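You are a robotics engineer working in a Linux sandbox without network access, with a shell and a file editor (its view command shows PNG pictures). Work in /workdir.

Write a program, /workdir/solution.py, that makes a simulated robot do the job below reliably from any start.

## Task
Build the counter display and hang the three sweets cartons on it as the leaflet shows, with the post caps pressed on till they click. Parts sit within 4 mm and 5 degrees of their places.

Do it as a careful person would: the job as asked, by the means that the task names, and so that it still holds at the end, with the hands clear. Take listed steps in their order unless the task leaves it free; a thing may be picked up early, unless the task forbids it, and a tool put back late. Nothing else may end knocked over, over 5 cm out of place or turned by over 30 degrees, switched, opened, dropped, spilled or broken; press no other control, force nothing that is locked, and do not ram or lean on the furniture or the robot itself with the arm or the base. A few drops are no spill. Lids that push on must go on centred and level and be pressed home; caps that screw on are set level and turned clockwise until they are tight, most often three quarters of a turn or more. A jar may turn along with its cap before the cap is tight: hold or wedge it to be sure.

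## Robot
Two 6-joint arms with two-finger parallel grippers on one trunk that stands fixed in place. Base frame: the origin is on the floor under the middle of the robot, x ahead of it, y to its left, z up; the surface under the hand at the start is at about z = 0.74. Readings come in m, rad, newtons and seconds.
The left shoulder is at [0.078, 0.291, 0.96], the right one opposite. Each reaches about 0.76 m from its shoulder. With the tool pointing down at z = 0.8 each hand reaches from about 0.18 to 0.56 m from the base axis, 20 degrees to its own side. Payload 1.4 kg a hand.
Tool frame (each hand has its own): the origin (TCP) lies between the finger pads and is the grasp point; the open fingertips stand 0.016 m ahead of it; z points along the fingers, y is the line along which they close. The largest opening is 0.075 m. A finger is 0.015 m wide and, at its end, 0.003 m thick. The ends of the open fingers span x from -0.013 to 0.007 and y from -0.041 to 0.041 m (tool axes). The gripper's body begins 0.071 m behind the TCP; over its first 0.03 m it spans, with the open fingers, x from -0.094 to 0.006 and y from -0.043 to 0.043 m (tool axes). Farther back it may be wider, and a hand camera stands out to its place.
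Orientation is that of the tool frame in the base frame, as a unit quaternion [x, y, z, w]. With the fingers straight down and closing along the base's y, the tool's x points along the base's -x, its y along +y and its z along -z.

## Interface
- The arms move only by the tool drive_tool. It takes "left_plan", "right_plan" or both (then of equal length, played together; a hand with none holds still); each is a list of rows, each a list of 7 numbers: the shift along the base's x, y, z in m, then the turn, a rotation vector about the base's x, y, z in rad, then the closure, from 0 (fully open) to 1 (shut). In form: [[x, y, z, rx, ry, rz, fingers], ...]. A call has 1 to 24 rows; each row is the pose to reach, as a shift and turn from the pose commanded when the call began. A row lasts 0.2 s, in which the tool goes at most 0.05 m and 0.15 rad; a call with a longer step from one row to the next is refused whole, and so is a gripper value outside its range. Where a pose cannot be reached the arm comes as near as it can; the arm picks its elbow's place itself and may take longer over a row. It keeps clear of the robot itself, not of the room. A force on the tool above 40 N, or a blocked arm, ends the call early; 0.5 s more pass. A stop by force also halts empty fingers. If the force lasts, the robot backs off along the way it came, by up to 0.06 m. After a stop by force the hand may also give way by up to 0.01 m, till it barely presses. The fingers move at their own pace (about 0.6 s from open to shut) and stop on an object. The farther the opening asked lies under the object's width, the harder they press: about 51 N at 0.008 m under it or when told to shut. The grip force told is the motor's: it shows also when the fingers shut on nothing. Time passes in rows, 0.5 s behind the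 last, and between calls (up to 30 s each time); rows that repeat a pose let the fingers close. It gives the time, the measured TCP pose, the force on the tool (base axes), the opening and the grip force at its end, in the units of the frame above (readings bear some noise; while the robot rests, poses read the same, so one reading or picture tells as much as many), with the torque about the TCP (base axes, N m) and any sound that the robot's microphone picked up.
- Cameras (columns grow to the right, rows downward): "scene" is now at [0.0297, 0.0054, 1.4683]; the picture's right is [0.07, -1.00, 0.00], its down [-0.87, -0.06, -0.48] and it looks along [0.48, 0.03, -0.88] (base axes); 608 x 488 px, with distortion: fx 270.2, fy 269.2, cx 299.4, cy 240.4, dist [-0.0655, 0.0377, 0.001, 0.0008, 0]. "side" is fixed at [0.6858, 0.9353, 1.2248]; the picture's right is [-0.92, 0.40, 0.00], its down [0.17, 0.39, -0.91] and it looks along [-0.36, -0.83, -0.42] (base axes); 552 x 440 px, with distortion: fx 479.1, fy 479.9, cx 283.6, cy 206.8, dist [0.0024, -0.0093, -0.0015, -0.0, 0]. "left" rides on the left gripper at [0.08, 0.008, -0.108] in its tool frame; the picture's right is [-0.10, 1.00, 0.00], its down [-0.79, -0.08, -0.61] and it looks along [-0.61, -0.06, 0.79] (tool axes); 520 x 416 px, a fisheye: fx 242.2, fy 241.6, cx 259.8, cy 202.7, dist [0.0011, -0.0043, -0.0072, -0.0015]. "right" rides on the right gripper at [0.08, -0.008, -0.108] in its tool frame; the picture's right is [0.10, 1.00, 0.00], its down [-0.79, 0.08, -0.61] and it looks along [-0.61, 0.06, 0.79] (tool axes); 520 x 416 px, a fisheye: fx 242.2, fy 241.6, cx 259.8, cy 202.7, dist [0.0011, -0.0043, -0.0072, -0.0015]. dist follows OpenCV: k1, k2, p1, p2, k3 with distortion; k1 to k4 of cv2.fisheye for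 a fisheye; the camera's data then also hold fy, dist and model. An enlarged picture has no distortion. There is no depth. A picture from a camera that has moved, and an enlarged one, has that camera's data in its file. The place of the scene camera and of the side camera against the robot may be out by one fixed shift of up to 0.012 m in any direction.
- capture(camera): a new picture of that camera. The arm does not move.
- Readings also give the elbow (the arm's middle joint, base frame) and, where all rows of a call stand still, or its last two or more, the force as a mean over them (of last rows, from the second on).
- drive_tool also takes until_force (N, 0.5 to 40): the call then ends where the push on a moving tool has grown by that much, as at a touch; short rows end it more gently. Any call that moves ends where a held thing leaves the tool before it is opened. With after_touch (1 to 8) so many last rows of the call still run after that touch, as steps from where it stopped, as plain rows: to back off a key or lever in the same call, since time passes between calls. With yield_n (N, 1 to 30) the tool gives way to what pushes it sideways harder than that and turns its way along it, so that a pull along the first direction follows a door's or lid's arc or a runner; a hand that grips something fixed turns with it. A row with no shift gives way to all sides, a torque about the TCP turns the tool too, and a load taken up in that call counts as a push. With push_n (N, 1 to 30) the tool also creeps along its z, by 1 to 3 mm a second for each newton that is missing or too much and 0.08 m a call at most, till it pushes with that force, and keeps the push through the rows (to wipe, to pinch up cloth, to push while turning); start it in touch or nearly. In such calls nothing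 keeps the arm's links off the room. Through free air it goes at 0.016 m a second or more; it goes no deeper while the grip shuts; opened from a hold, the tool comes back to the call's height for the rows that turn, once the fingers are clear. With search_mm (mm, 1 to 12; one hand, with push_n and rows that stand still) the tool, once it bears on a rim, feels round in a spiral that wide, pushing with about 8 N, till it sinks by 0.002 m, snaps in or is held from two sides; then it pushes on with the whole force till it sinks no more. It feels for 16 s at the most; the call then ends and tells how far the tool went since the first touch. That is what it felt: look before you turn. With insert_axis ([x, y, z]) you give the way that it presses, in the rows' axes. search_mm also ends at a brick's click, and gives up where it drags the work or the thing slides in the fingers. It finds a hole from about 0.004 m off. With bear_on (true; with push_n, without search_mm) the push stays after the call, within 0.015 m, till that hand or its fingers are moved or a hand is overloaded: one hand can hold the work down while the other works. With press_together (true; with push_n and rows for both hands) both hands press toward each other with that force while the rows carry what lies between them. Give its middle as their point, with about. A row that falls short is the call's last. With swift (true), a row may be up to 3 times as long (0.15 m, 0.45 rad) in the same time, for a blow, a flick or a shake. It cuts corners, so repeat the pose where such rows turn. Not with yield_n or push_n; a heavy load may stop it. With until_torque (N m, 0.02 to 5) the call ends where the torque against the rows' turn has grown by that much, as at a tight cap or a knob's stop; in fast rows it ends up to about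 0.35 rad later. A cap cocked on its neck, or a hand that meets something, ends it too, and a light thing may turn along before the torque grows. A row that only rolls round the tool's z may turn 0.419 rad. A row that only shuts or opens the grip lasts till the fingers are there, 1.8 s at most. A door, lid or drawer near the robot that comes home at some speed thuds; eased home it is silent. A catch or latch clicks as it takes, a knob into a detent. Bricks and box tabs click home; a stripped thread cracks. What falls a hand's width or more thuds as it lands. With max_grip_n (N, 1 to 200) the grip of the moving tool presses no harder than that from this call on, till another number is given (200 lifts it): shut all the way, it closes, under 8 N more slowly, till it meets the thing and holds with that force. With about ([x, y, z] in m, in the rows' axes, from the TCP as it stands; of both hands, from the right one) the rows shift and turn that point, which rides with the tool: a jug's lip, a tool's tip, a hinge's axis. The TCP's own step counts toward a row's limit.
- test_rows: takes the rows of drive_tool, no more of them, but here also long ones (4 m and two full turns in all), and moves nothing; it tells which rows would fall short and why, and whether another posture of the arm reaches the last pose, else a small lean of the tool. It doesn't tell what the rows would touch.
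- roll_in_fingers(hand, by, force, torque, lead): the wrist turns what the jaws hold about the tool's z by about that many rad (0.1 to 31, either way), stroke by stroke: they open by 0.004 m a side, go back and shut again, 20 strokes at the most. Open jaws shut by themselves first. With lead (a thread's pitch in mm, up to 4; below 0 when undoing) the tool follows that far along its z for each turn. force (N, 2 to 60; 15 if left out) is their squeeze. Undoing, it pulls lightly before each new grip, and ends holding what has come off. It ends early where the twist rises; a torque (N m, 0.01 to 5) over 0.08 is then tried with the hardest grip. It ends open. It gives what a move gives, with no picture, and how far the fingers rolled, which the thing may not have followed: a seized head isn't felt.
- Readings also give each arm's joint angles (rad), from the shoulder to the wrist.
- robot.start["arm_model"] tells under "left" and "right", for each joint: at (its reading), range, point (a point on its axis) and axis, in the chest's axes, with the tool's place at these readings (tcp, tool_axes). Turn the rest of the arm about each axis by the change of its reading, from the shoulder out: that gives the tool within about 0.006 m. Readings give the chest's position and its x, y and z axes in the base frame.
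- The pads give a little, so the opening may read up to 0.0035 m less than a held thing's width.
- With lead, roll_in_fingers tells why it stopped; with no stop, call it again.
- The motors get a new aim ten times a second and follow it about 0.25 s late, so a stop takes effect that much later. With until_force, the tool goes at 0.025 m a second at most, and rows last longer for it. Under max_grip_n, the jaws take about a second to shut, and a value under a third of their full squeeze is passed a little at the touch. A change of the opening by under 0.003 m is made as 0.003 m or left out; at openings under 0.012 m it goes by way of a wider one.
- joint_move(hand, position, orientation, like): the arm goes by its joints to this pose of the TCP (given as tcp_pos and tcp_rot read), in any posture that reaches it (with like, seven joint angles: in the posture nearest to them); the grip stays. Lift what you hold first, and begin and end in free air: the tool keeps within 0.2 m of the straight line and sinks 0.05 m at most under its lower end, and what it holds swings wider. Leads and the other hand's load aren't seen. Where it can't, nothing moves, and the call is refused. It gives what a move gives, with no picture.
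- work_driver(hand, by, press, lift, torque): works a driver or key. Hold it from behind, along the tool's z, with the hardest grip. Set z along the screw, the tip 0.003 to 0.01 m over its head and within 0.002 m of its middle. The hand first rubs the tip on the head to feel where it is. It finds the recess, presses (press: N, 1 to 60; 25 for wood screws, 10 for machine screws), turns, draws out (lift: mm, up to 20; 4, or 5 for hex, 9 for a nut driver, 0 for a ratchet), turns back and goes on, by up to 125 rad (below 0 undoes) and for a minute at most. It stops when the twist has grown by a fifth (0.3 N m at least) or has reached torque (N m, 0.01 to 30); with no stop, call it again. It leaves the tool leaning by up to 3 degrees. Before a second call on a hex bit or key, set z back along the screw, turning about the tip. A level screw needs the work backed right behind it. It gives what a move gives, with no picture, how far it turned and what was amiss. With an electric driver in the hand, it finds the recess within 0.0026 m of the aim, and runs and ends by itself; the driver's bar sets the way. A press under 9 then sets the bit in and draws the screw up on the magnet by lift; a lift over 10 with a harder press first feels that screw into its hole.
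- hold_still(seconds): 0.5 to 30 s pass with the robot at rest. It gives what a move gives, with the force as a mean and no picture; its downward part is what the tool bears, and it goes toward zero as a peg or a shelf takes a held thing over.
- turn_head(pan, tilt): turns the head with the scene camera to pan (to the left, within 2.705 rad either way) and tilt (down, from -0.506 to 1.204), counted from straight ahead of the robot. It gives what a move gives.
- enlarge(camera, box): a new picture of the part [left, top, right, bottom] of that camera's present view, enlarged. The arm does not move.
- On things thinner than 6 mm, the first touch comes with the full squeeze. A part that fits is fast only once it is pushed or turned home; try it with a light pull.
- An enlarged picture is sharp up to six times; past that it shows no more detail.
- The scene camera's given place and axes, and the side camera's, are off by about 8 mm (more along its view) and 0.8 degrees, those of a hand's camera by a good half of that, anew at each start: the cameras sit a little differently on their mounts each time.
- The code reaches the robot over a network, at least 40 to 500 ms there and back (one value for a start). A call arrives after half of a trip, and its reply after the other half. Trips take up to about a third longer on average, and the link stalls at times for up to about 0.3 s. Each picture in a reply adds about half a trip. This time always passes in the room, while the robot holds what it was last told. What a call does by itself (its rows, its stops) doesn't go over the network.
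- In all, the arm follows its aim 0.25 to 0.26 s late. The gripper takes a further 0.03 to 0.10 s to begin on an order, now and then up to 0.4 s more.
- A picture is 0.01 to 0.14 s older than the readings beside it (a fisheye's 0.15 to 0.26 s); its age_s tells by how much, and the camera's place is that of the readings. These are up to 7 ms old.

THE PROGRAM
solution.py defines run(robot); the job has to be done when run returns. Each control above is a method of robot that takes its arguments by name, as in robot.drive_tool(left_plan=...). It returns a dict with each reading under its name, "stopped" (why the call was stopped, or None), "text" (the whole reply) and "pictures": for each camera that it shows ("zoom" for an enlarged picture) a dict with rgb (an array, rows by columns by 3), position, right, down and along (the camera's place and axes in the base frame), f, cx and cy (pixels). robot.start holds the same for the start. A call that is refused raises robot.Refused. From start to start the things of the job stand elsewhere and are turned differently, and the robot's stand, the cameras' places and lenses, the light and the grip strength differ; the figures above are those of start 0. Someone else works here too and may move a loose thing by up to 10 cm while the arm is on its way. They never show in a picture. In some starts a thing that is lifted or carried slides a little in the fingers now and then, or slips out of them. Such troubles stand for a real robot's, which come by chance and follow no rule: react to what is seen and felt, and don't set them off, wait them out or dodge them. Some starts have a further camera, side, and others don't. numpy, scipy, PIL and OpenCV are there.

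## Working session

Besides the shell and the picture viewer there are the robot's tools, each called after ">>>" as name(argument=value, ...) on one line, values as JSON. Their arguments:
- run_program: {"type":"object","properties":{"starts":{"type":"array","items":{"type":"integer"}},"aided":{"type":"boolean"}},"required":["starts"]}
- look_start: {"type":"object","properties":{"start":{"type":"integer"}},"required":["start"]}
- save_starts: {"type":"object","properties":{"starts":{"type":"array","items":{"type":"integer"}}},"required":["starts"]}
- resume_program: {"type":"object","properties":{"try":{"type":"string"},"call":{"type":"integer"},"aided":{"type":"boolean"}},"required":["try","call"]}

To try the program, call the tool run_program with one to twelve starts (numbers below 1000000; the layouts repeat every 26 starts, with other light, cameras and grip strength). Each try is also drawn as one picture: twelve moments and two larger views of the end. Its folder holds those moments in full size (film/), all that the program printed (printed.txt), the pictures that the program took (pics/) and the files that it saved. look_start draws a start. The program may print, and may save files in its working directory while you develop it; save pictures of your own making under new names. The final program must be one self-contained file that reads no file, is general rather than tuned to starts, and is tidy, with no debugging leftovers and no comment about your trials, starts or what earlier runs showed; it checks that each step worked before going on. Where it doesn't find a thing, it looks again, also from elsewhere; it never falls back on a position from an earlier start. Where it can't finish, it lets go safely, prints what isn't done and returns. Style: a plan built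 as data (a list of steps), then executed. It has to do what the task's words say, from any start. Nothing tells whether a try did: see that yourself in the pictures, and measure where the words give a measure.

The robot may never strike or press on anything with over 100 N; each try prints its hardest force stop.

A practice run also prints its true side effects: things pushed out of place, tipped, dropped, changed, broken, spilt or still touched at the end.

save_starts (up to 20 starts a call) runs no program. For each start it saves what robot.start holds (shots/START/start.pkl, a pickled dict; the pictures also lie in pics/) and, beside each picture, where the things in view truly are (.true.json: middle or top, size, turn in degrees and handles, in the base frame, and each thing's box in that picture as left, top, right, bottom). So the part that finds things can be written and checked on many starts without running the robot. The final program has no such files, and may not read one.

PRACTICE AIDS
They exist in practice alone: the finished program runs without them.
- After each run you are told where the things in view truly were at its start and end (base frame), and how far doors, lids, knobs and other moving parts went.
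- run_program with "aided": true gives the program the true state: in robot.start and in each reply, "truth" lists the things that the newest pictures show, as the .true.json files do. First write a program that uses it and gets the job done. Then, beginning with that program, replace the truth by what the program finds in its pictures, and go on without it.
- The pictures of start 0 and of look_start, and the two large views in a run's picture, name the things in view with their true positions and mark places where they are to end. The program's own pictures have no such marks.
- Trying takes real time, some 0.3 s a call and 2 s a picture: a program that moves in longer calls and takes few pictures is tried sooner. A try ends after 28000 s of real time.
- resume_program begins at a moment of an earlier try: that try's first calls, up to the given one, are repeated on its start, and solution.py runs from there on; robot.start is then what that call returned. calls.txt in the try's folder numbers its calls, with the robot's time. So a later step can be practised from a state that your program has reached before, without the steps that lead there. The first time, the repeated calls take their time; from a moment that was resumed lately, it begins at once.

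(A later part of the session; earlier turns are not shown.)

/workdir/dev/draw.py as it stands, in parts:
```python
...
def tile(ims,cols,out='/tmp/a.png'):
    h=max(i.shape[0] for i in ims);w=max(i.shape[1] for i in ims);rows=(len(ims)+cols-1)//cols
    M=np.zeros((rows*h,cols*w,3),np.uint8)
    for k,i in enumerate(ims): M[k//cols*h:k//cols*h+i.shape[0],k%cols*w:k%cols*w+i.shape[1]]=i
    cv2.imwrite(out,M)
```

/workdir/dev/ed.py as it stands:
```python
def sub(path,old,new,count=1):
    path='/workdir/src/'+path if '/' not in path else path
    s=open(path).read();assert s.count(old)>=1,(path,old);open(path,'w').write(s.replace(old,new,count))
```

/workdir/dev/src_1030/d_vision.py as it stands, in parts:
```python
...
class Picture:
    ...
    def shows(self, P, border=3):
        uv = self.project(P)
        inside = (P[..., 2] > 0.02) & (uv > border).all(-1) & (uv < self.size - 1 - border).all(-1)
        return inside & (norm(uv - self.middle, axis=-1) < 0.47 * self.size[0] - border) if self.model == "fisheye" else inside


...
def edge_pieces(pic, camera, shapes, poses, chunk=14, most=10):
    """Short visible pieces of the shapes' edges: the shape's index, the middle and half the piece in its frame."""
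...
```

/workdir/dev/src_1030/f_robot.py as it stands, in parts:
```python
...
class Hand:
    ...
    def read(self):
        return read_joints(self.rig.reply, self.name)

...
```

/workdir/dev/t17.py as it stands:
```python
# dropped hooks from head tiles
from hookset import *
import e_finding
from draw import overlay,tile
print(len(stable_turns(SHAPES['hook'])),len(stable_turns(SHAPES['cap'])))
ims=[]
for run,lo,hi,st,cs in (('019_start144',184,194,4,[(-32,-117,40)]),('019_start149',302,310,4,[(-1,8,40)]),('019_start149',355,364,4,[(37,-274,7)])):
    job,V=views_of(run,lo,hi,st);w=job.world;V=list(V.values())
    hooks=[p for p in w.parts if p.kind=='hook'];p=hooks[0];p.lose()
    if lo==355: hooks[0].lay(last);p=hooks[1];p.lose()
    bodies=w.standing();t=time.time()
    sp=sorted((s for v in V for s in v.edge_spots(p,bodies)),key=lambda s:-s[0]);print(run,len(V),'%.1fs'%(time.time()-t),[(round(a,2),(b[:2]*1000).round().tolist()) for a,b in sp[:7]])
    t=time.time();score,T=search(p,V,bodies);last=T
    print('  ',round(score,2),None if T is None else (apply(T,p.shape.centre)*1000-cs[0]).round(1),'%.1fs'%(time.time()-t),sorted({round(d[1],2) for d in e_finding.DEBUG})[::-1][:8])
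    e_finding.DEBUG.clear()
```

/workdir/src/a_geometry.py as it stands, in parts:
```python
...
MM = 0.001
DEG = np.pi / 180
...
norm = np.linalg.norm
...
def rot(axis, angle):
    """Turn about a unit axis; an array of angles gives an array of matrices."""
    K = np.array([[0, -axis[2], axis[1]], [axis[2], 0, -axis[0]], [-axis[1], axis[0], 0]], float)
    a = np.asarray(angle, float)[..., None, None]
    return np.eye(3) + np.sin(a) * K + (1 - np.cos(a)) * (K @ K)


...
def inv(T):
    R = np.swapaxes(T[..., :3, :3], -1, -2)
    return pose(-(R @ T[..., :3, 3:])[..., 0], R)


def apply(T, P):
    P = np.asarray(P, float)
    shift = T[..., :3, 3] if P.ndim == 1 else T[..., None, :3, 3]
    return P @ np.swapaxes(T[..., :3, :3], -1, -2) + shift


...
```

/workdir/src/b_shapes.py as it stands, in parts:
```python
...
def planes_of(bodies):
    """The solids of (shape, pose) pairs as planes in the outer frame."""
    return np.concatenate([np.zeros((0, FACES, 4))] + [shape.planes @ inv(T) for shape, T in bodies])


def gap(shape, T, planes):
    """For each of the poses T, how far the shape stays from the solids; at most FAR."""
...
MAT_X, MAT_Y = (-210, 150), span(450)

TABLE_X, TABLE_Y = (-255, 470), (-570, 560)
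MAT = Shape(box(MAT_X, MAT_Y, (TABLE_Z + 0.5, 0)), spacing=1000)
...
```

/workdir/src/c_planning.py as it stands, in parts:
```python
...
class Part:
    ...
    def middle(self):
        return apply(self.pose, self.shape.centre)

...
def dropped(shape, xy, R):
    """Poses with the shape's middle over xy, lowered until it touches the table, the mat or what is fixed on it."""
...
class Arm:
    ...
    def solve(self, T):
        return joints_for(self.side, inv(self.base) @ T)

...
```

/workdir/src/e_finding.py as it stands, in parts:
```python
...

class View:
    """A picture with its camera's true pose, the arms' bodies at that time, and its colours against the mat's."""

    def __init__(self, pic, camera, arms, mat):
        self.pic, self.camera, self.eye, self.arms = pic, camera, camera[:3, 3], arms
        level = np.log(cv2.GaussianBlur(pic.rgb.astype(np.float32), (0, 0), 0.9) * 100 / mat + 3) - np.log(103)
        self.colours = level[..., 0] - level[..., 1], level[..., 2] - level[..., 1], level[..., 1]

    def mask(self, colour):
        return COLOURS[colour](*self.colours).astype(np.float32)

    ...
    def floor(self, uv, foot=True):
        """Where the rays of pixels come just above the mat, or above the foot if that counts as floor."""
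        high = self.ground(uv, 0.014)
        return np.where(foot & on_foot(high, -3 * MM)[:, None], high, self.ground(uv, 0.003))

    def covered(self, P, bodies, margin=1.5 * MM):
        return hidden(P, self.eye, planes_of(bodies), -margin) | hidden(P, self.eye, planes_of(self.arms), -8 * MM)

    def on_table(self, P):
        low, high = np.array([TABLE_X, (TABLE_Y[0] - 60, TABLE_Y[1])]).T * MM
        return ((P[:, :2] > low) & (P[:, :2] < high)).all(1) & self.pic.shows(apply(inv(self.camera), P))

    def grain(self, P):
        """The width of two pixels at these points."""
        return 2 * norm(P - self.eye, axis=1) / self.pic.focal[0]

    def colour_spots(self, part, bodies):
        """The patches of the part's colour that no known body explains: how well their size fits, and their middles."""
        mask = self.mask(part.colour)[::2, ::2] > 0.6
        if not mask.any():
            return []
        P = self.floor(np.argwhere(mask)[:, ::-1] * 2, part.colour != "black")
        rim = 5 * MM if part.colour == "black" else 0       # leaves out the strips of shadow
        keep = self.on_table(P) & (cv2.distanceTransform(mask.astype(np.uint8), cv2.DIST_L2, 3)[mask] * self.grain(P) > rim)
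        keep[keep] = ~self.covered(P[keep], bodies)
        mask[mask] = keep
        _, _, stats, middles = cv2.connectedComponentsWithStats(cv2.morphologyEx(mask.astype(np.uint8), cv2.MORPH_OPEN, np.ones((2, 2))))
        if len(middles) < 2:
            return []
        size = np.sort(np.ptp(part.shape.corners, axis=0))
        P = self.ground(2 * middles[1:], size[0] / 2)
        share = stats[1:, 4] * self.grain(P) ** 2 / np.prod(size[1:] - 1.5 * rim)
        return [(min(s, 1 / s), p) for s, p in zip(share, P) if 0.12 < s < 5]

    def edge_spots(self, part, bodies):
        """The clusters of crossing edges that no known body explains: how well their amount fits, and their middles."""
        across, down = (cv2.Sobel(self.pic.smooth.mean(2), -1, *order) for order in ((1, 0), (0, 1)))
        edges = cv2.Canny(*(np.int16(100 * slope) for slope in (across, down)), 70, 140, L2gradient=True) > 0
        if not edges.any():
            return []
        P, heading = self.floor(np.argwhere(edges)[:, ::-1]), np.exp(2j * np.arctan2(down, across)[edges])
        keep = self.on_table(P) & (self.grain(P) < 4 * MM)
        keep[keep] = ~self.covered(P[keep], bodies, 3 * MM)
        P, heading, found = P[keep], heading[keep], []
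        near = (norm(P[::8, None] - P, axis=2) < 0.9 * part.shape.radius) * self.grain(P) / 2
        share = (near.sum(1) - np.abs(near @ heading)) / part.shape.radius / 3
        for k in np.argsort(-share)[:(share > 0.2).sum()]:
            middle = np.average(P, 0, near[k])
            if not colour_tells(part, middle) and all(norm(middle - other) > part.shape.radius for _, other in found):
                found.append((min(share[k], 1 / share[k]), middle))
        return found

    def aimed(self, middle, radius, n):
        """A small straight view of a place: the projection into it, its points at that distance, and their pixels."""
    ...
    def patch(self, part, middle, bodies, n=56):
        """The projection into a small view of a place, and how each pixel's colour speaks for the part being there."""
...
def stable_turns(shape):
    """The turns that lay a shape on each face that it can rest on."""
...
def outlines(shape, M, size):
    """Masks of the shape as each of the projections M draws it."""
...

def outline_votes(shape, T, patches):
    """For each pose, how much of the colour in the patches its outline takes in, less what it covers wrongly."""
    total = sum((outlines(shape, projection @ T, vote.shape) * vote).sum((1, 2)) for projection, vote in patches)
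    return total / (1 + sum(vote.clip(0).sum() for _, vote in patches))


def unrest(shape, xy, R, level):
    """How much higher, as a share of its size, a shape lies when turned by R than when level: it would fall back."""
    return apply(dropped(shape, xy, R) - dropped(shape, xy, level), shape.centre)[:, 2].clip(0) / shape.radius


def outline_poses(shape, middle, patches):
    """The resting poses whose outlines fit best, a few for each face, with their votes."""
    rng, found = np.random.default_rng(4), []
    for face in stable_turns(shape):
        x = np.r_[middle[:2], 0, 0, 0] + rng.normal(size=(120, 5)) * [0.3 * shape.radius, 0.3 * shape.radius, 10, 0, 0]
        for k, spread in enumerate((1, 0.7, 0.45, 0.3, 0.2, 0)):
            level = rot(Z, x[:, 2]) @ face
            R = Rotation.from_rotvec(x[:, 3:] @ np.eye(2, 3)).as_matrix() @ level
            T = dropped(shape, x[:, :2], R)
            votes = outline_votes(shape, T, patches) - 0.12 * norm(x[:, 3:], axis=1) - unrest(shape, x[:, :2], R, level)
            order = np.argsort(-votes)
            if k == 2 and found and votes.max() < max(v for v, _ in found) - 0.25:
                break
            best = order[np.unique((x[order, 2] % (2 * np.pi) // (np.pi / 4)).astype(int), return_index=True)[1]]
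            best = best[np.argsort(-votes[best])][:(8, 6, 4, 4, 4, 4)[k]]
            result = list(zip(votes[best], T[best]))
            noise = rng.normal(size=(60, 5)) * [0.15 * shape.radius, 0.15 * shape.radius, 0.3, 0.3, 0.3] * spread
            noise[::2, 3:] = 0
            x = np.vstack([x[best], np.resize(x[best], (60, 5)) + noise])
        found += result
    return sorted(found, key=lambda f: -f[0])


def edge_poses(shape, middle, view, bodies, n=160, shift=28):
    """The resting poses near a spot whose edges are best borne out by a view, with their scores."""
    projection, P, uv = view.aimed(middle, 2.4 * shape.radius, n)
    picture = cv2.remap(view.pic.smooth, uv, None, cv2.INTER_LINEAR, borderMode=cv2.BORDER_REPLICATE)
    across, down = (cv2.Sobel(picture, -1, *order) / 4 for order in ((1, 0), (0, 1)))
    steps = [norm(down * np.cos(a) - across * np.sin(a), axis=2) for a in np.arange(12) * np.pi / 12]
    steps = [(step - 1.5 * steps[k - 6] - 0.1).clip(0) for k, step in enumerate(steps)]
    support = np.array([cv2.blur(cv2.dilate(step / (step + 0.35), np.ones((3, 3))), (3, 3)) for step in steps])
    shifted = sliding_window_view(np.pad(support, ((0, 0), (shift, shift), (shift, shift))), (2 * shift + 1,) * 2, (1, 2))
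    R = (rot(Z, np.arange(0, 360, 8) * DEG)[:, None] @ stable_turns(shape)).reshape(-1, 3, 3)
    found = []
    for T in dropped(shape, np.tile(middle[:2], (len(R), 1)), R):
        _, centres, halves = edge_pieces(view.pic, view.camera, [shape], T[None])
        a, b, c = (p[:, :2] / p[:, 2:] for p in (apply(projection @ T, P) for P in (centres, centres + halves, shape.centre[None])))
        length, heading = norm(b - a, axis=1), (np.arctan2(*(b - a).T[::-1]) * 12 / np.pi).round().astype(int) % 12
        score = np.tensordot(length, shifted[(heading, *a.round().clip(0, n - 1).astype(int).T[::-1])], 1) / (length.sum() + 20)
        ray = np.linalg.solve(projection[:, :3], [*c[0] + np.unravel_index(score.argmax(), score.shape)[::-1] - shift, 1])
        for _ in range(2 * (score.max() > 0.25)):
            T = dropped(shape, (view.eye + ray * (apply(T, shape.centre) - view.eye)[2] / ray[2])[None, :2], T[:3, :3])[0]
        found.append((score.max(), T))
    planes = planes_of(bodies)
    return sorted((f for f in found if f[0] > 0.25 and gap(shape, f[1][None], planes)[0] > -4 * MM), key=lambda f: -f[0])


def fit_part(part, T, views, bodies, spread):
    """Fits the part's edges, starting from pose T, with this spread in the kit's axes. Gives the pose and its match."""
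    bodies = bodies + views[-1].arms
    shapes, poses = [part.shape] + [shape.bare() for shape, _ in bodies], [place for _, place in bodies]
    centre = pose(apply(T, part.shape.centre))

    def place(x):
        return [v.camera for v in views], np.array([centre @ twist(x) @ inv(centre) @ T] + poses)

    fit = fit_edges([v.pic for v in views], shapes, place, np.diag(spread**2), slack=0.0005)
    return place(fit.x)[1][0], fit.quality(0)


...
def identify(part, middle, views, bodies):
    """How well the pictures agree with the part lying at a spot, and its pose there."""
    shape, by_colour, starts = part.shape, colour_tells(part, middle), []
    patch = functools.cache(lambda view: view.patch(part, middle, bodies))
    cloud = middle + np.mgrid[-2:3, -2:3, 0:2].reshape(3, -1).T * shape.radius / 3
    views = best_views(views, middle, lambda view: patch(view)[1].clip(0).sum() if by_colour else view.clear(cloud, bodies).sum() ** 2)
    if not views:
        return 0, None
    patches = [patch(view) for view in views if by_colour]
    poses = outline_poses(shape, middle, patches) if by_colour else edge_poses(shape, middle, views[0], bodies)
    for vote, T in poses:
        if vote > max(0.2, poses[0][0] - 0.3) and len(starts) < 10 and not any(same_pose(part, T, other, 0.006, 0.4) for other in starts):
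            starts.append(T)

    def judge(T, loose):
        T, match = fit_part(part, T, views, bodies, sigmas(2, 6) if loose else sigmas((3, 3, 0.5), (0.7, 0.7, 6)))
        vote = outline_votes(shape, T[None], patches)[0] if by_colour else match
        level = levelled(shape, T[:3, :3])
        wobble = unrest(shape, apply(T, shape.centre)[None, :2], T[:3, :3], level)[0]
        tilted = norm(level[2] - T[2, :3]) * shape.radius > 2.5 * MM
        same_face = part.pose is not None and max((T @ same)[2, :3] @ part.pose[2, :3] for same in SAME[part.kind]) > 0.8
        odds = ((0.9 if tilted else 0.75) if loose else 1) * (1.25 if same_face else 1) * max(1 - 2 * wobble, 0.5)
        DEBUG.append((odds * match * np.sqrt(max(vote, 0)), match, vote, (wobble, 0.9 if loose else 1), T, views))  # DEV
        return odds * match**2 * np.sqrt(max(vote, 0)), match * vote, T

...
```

View /tmp/a.png

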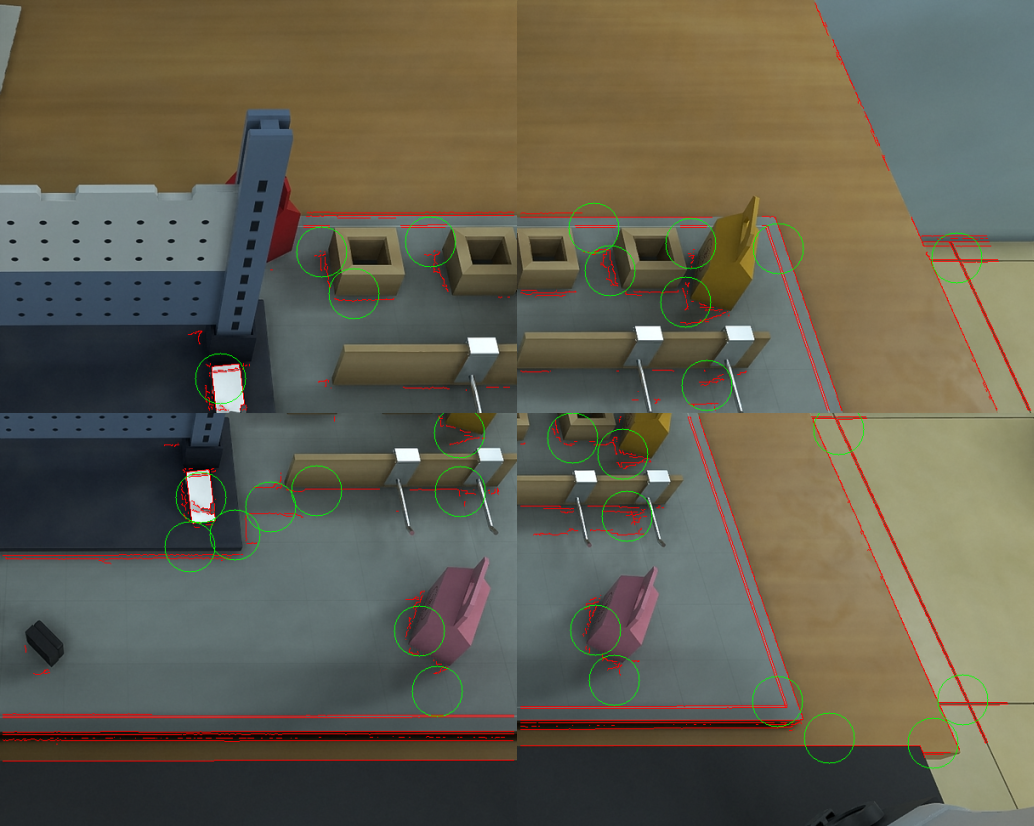

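```bash
cd /workdir; cat > /tmp/e7.py <<'E'
from ed import sub
f='/workdir/src/e_finding.py'
s=open(f).read()
def cut(a,b,new):
    global s
    i=s.index(a);j=s.index(b,i);s=s[:i]+new+s[j:]
cut('    def on_table(','    def grain(','''    def plain(self, uv, bodies):
        """Which pixels look at floor on or by the mat where no known body, nor the mat's border, makes edges."""
        P, low, high = self.floor(uv), *np.array([MAT_X, MAT_Y]).T * MM
        beyond = np.maximum(low - P[:, :2], P[:, :2] - high).max(1)
        plain = (beyond < 0.06) & (np.abs(beyond + 4 * MM) > 12 * MM) & self.pic.shows(apply(inv(self.camera), P))
        plain[plain] = ~self.covered(P[plain], bodies, 3 * MM)
        return plain

''')
s=s.replace('''        keep = self.on_table(P) & (cv2.distanceTransform(mask.astype(np.uint8), cv2.DIST_L2, 3)[mask] * self.grain(P) > rim)
''','''        low, high = np.array([TABLE_X, TABLE_Y]).T * MM
        keep = ((P[:, :2] > low) & (P[:, :2] < high)).all(1) & self.pic.shows(apply(inv(self.camera), P))
        keep &= cv2.distanceTransform(mask.astype(np.uint8), cv2.DIST_L2, 3)[mask] * self.grain(P) > rim
''')
sub('/workdir/src/b_shapes.py','(-255, 470), (-570, 560)','(-255, 470), (-630, 560)')
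cut('        across, down = (cv2.Sobel(self.pic.smooth.mean(2)','        for k in np.argsort(-share)','''        across, down = (slope.mean(2) for slope in sharp_slopes(self.pic.smooth))
        edges = cv2.Canny(np.int16(100 * across), np.int16(100 * down), 20, 40, L2gradient=True) > 0
        if edges.any():
            edges[edges] = self.plain(np.argwhere(edges)[:, ::-1], bodies)
        if not edges.any():
            return []
        P, heading, found = self.floor(np.argwhere(edges)[:, ::-1]), np.exp(2j * np.arctan2(down, across)[edges]), []
        near = (norm(P[::8, None] - P, axis=2) < 0.9 * part.shape.radius) * self.grain(P).clip(0, 3 * MM) / 2
        share = (near.sum(1) - np.abs(near @ heading)) / part.shape.radius / 3
''')
s=s.replace("found.append((min(share[k], 1 / share[k]), middle))","found.append((np.tanh(share[k]), middle))").replace("(share > 0.2).sum()","(share > 0.15).sum()")
s=s.replace('''class View:''','''def sharp_slopes(picture):
    """How the colours change across and down a picture, without the soft slopes of shadows."""
    fine = picture - cv2.GaussianBlur(picture, (0, 0), 3)
    return [cv2.Sobel(fine, -1, *order) / 4 for order in ((1, 0), (0, 1))]


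class View:''')
cut('def edge_poses(','def fit_part(','''class EdgeMap:
    """The unexplained edges round a spot in one view, for twelve headings."""
    SIZE, SHIFT = 160, 28

    def __init__(self, shape, middle, view, bodies):
        self.shape, self.middle, self.view, self.planes = shape, middle, view, planes_of(bodies)
        self.projection, _, uv = view.aimed(middle, 2.4 * shape.radius, self.SIZE)
        across, down = sharp_slopes(cv2.remap(view.pic.smooth, uv, None, cv2.INTER_LINEAR, borderMode=cv2.BORDER_REPLICATE))
        steps = [norm(down * np.cos(a) - across * np.sin(a), axis=2) for a in np.arange(12) * np.pi / 12]
        steps = [(step - 1.5 * steps[k - 6] - 0.08).clip(0) for k, step in enumerate(steps)]
        support = np.array([cv2.blur(cv2.dilate(step / (step + 0.25), np.ones((3, 3))), (3, 3)) for step in steps])
        support = np.where(view.plain(uv.reshape(-1, 2), bodies).reshape(uv.shape[:2]), support, support.clip(0, 0.25))
        self.shifted = sliding_window_view(np.pad(support, [(0, 0)] + [(self.SHIFT,) * 2] * 2), (2 * self.SHIFT + 1,) * 2, (1, 2))

    def pixels(self, T, points):
        seen = apply(self.projection @ T, points)
        return seen[..., :2] / seen[..., 2:]

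    def votes(self, T):
        """How much of the shape's edges is borne out at pose T, and at each shift from there. Edges all one way count less."""
        _, centres, halves = edge_pieces(self.view.pic, self.view.camera, [self.shape], T[None])
        uv = self.pixels(T, centres)
        along = (self.pixels(T, centres + halves) - uv) @ [1, 1j]
        support = self.shifted[((np.angle(along) * 12 / np.pi).round().astype(int) % 12, *uv.round().clip(0, self.SIZE - 1).astype(int).T[::-1])]
        total, *bias = np.tensordot(np.abs(along) * [np.ones(len(uv)), np.cos(2 * np.angle(along)), np.sin(2 * np.angle(along))], support, 1)
        return (total - 0.4 * np.hypot(*bias)) / (0.85 * np.abs(along).sum() + 20)

    def vote(self, T):
        return self.votes(T)[self.SHIFT, self.SHIFT]

    def poses(self):
        """The resting poses whose edges fit best, with their votes."""
        shape, eye, found = self.shape, self.view.eye, []
        R = (rot(Z, np.arange(0, 360, 8) * DEG)[:, None] @ stable_turns(shape)).reshape(-1, 3, 3)
        for T in dropped(shape, np.tile(self.middle[:2], (len(R), 1)), R):
            votes = self.votes(T)
            if votes.max() > 0.2:
                uv = self.pixels(T, shape.centre) + np.unravel_index(votes.argmax(), votes.shape)[::-1] - self.SHIFT
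                ray = np.linalg.solve(self.projection[:, :3], [*uv, 1])
                for _ in range(2):
                    T = dropped(shape, (eye + ray * (apply(T, shape.centre) - eye)[2] / ray[2])[None, :2], T[:3, :3])[0]
                found += [(votes.max(), T)] * int(gap(shape, T[None], self.planes)[0] > -4 * MM)
        return sorted(found, key=lambda f: -f[0])


''')
s=s.replace('''    patches = [patch(view) for view in views if by_colour]
    poses = outline_poses(shape, middle, patches) if by_colour else edge_poses(shape, middle, views[0], bodies)
''','''    clues = ColourMap(shape, middle, [patch(view) for view in views]) if by_colour else EdgeMap(shape, middle, views[0], bodies)
    poses = clues.poses()
''').replace("outline_votes(shape, T[None], patches)[0] if by_colour else match","clues.vote(T)")
i=s.index('def outline_votes');j=s.index('def unrest');k=s.index('def outline_poses');l=s.index('class EdgeMap')
body=s[k:l].rstrip().split('\n')[1:]
body='\n'.join('    '+b for b in body).replace("rng, found = np.random.default_rng(4), []","shape, rng, found = self.shape, np.random.default_rng(4), []").replace('outline_votes(shape, T, patches)','self.votes(T)').replace('np.r_[middle[:2]','np.r_[self.middle[:2]')
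s=s[:i]+s[j:k]+'''class ColourMap:
    """The patches of a part's colour round a spot, in several views."""

    def __init__(self, shape, middle, patches):
        self.shape, self.middle, self.patches = shape, middle, patches

    def votes(self, T):
        """For each pose, how much of the colour its outline takes in, less what it covers wrongly."""
        total = sum((outlines(self.shape, projection @ T, vote.shape) * vote).sum((1, 2)) for projection, vote in self.patches)
        return total / (1 + sum(vote.clip(0).sum() for _, vote in self.patches))

    def vote(self, T):
        return self.votes(T[None])[0]

    def poses(self):
'''+body+'\n\n\n'+s[l:]
open(f,'w').write(s)
E
PYTHONPATH=dev python3 /tmp/e7.py; sed -i 's/sorted({round(d\[1\],2) for d in e_finding.DEBUG})\[::-1\]\[:8\]/sorted({(float(round(d[1],2)),float(round(d[2],2))) for d in e_finding.DEBUG})[::-1][:5]/; s/(round(a,2),/(float(round(a,2)),/' dev/t17.py; cd dev; OMP_NUM_THREADS=1 python3 t17.py
```

```text
6 6
019_start144 8 0.9s [(0.99, [-19.0, -117.0]), (0.91, [-8.0, -117.0])]
   0.46 [ 1.2 -0.5 -0.5] 1.9s [(0.65, 0.77), (0.62, 0.77), (0.61, 0.76), (0.59, 0.79), (0.54, 0.74)]
019_start149 8 1.0s [(1.0, [3.0, 16.0]), (1.0, [3.0, 18.0]), (0.99, [2.0, 17.0]), (0.99, [3.0, 15.0]), (0.84, [102.0, 253.0]), (0.73, [-11.0, 231.0]), (0.66, [103.0, 476.0])]
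   0.29 [ 0.6  1.9 -0.5] 6.8s [(0.42, 0.72), (0.42, 0.2), (0.41, 0.74), (0.4, 0.73), (0.38, 0.2)]
019_start149 7 0.9s [(1.0, [54.0, -265.0]), (1.0, [55.0, -269.0]), (0.84, [102.0, 253.0]), (0.73, [-11.0, 231.0]), (0.66, [103.0, 476.0]), (0.64, [103.0, 385.0]), (0.62, [105.0, 302.0])]
   0.48 [ 1.4  1.  -0.1] 1.9s [(0.6, 0.81), (0.59, 0.81), (0.5, 0.8), (0.47, 0.81), (0.44, 0.79)]
```

```bash
cd /workdir; wc src/*.py; ls dev runs | head -120
```

```text
   148    814   5513 src/a_geometry.py
   238   1404  10767 src/b_shapes.py
   709   4783  37368 src/c_planning.py
   224   1600  12168 src/d_vision.py
   354   2565  19955 src/e_finding.py
   300   1661  14927 src/f_robot.py
   589   3100  28332 src/g_job.py
  2562  15927 129030 total
dev:
006_start3.pkl
006_start9.pkl
__pycache__
b10.py
b3.py
b4.py
b5.py
b6.py
b7.py
b8.py
b9.py
bench0.py
bench1.py
bench2.py
bench3.py
cal.py
cams3.pkl
capset.py
crop.py
draw.py
ed.py
ex.py
f0.py
f1.py
f2.py
f3.py
f4.py
hookset.py
j0.py
j1.py
j2.py
j3.py
j4.py
k0.py
k1.py
k2.py
k3.py
kin.py
m.py
main_dev.py
main_resume.py
mdl.py
p0.py
p1.py
p2.py
p3.py
rb.py
resume.txt
show.py
src_1030
st.py
sum.sh
t0.py
t1.py
t10.py
t11.py
t12.py
t13.py
t14.py
t15.py
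t16.py
t17.py
t2.py
t3.py
t4.py
t5.py
t6.py
t7.py
t8.py
t9.py
tr.sh
tracing.py
v0.py
vis.py

runs:
003_start4
004_start4
005_start3
006_start3
006_start9
007_start3
008_start26
008_start27
008_start28
008_start29
008_start30
008_start31
008_start32
008_start33
008_start34
009_start27
010_start27
011_start27
012_start27
013_start27
014_start39
014_start47
015_start39
015_start47
015_start54
015_start66
016_start39
017_start106
017_start107
017_start118
017_start121
017_start123
017_start125
018_start106
019_start132
019_start133
019_start137
019_start144
019_start147
019_start149
```

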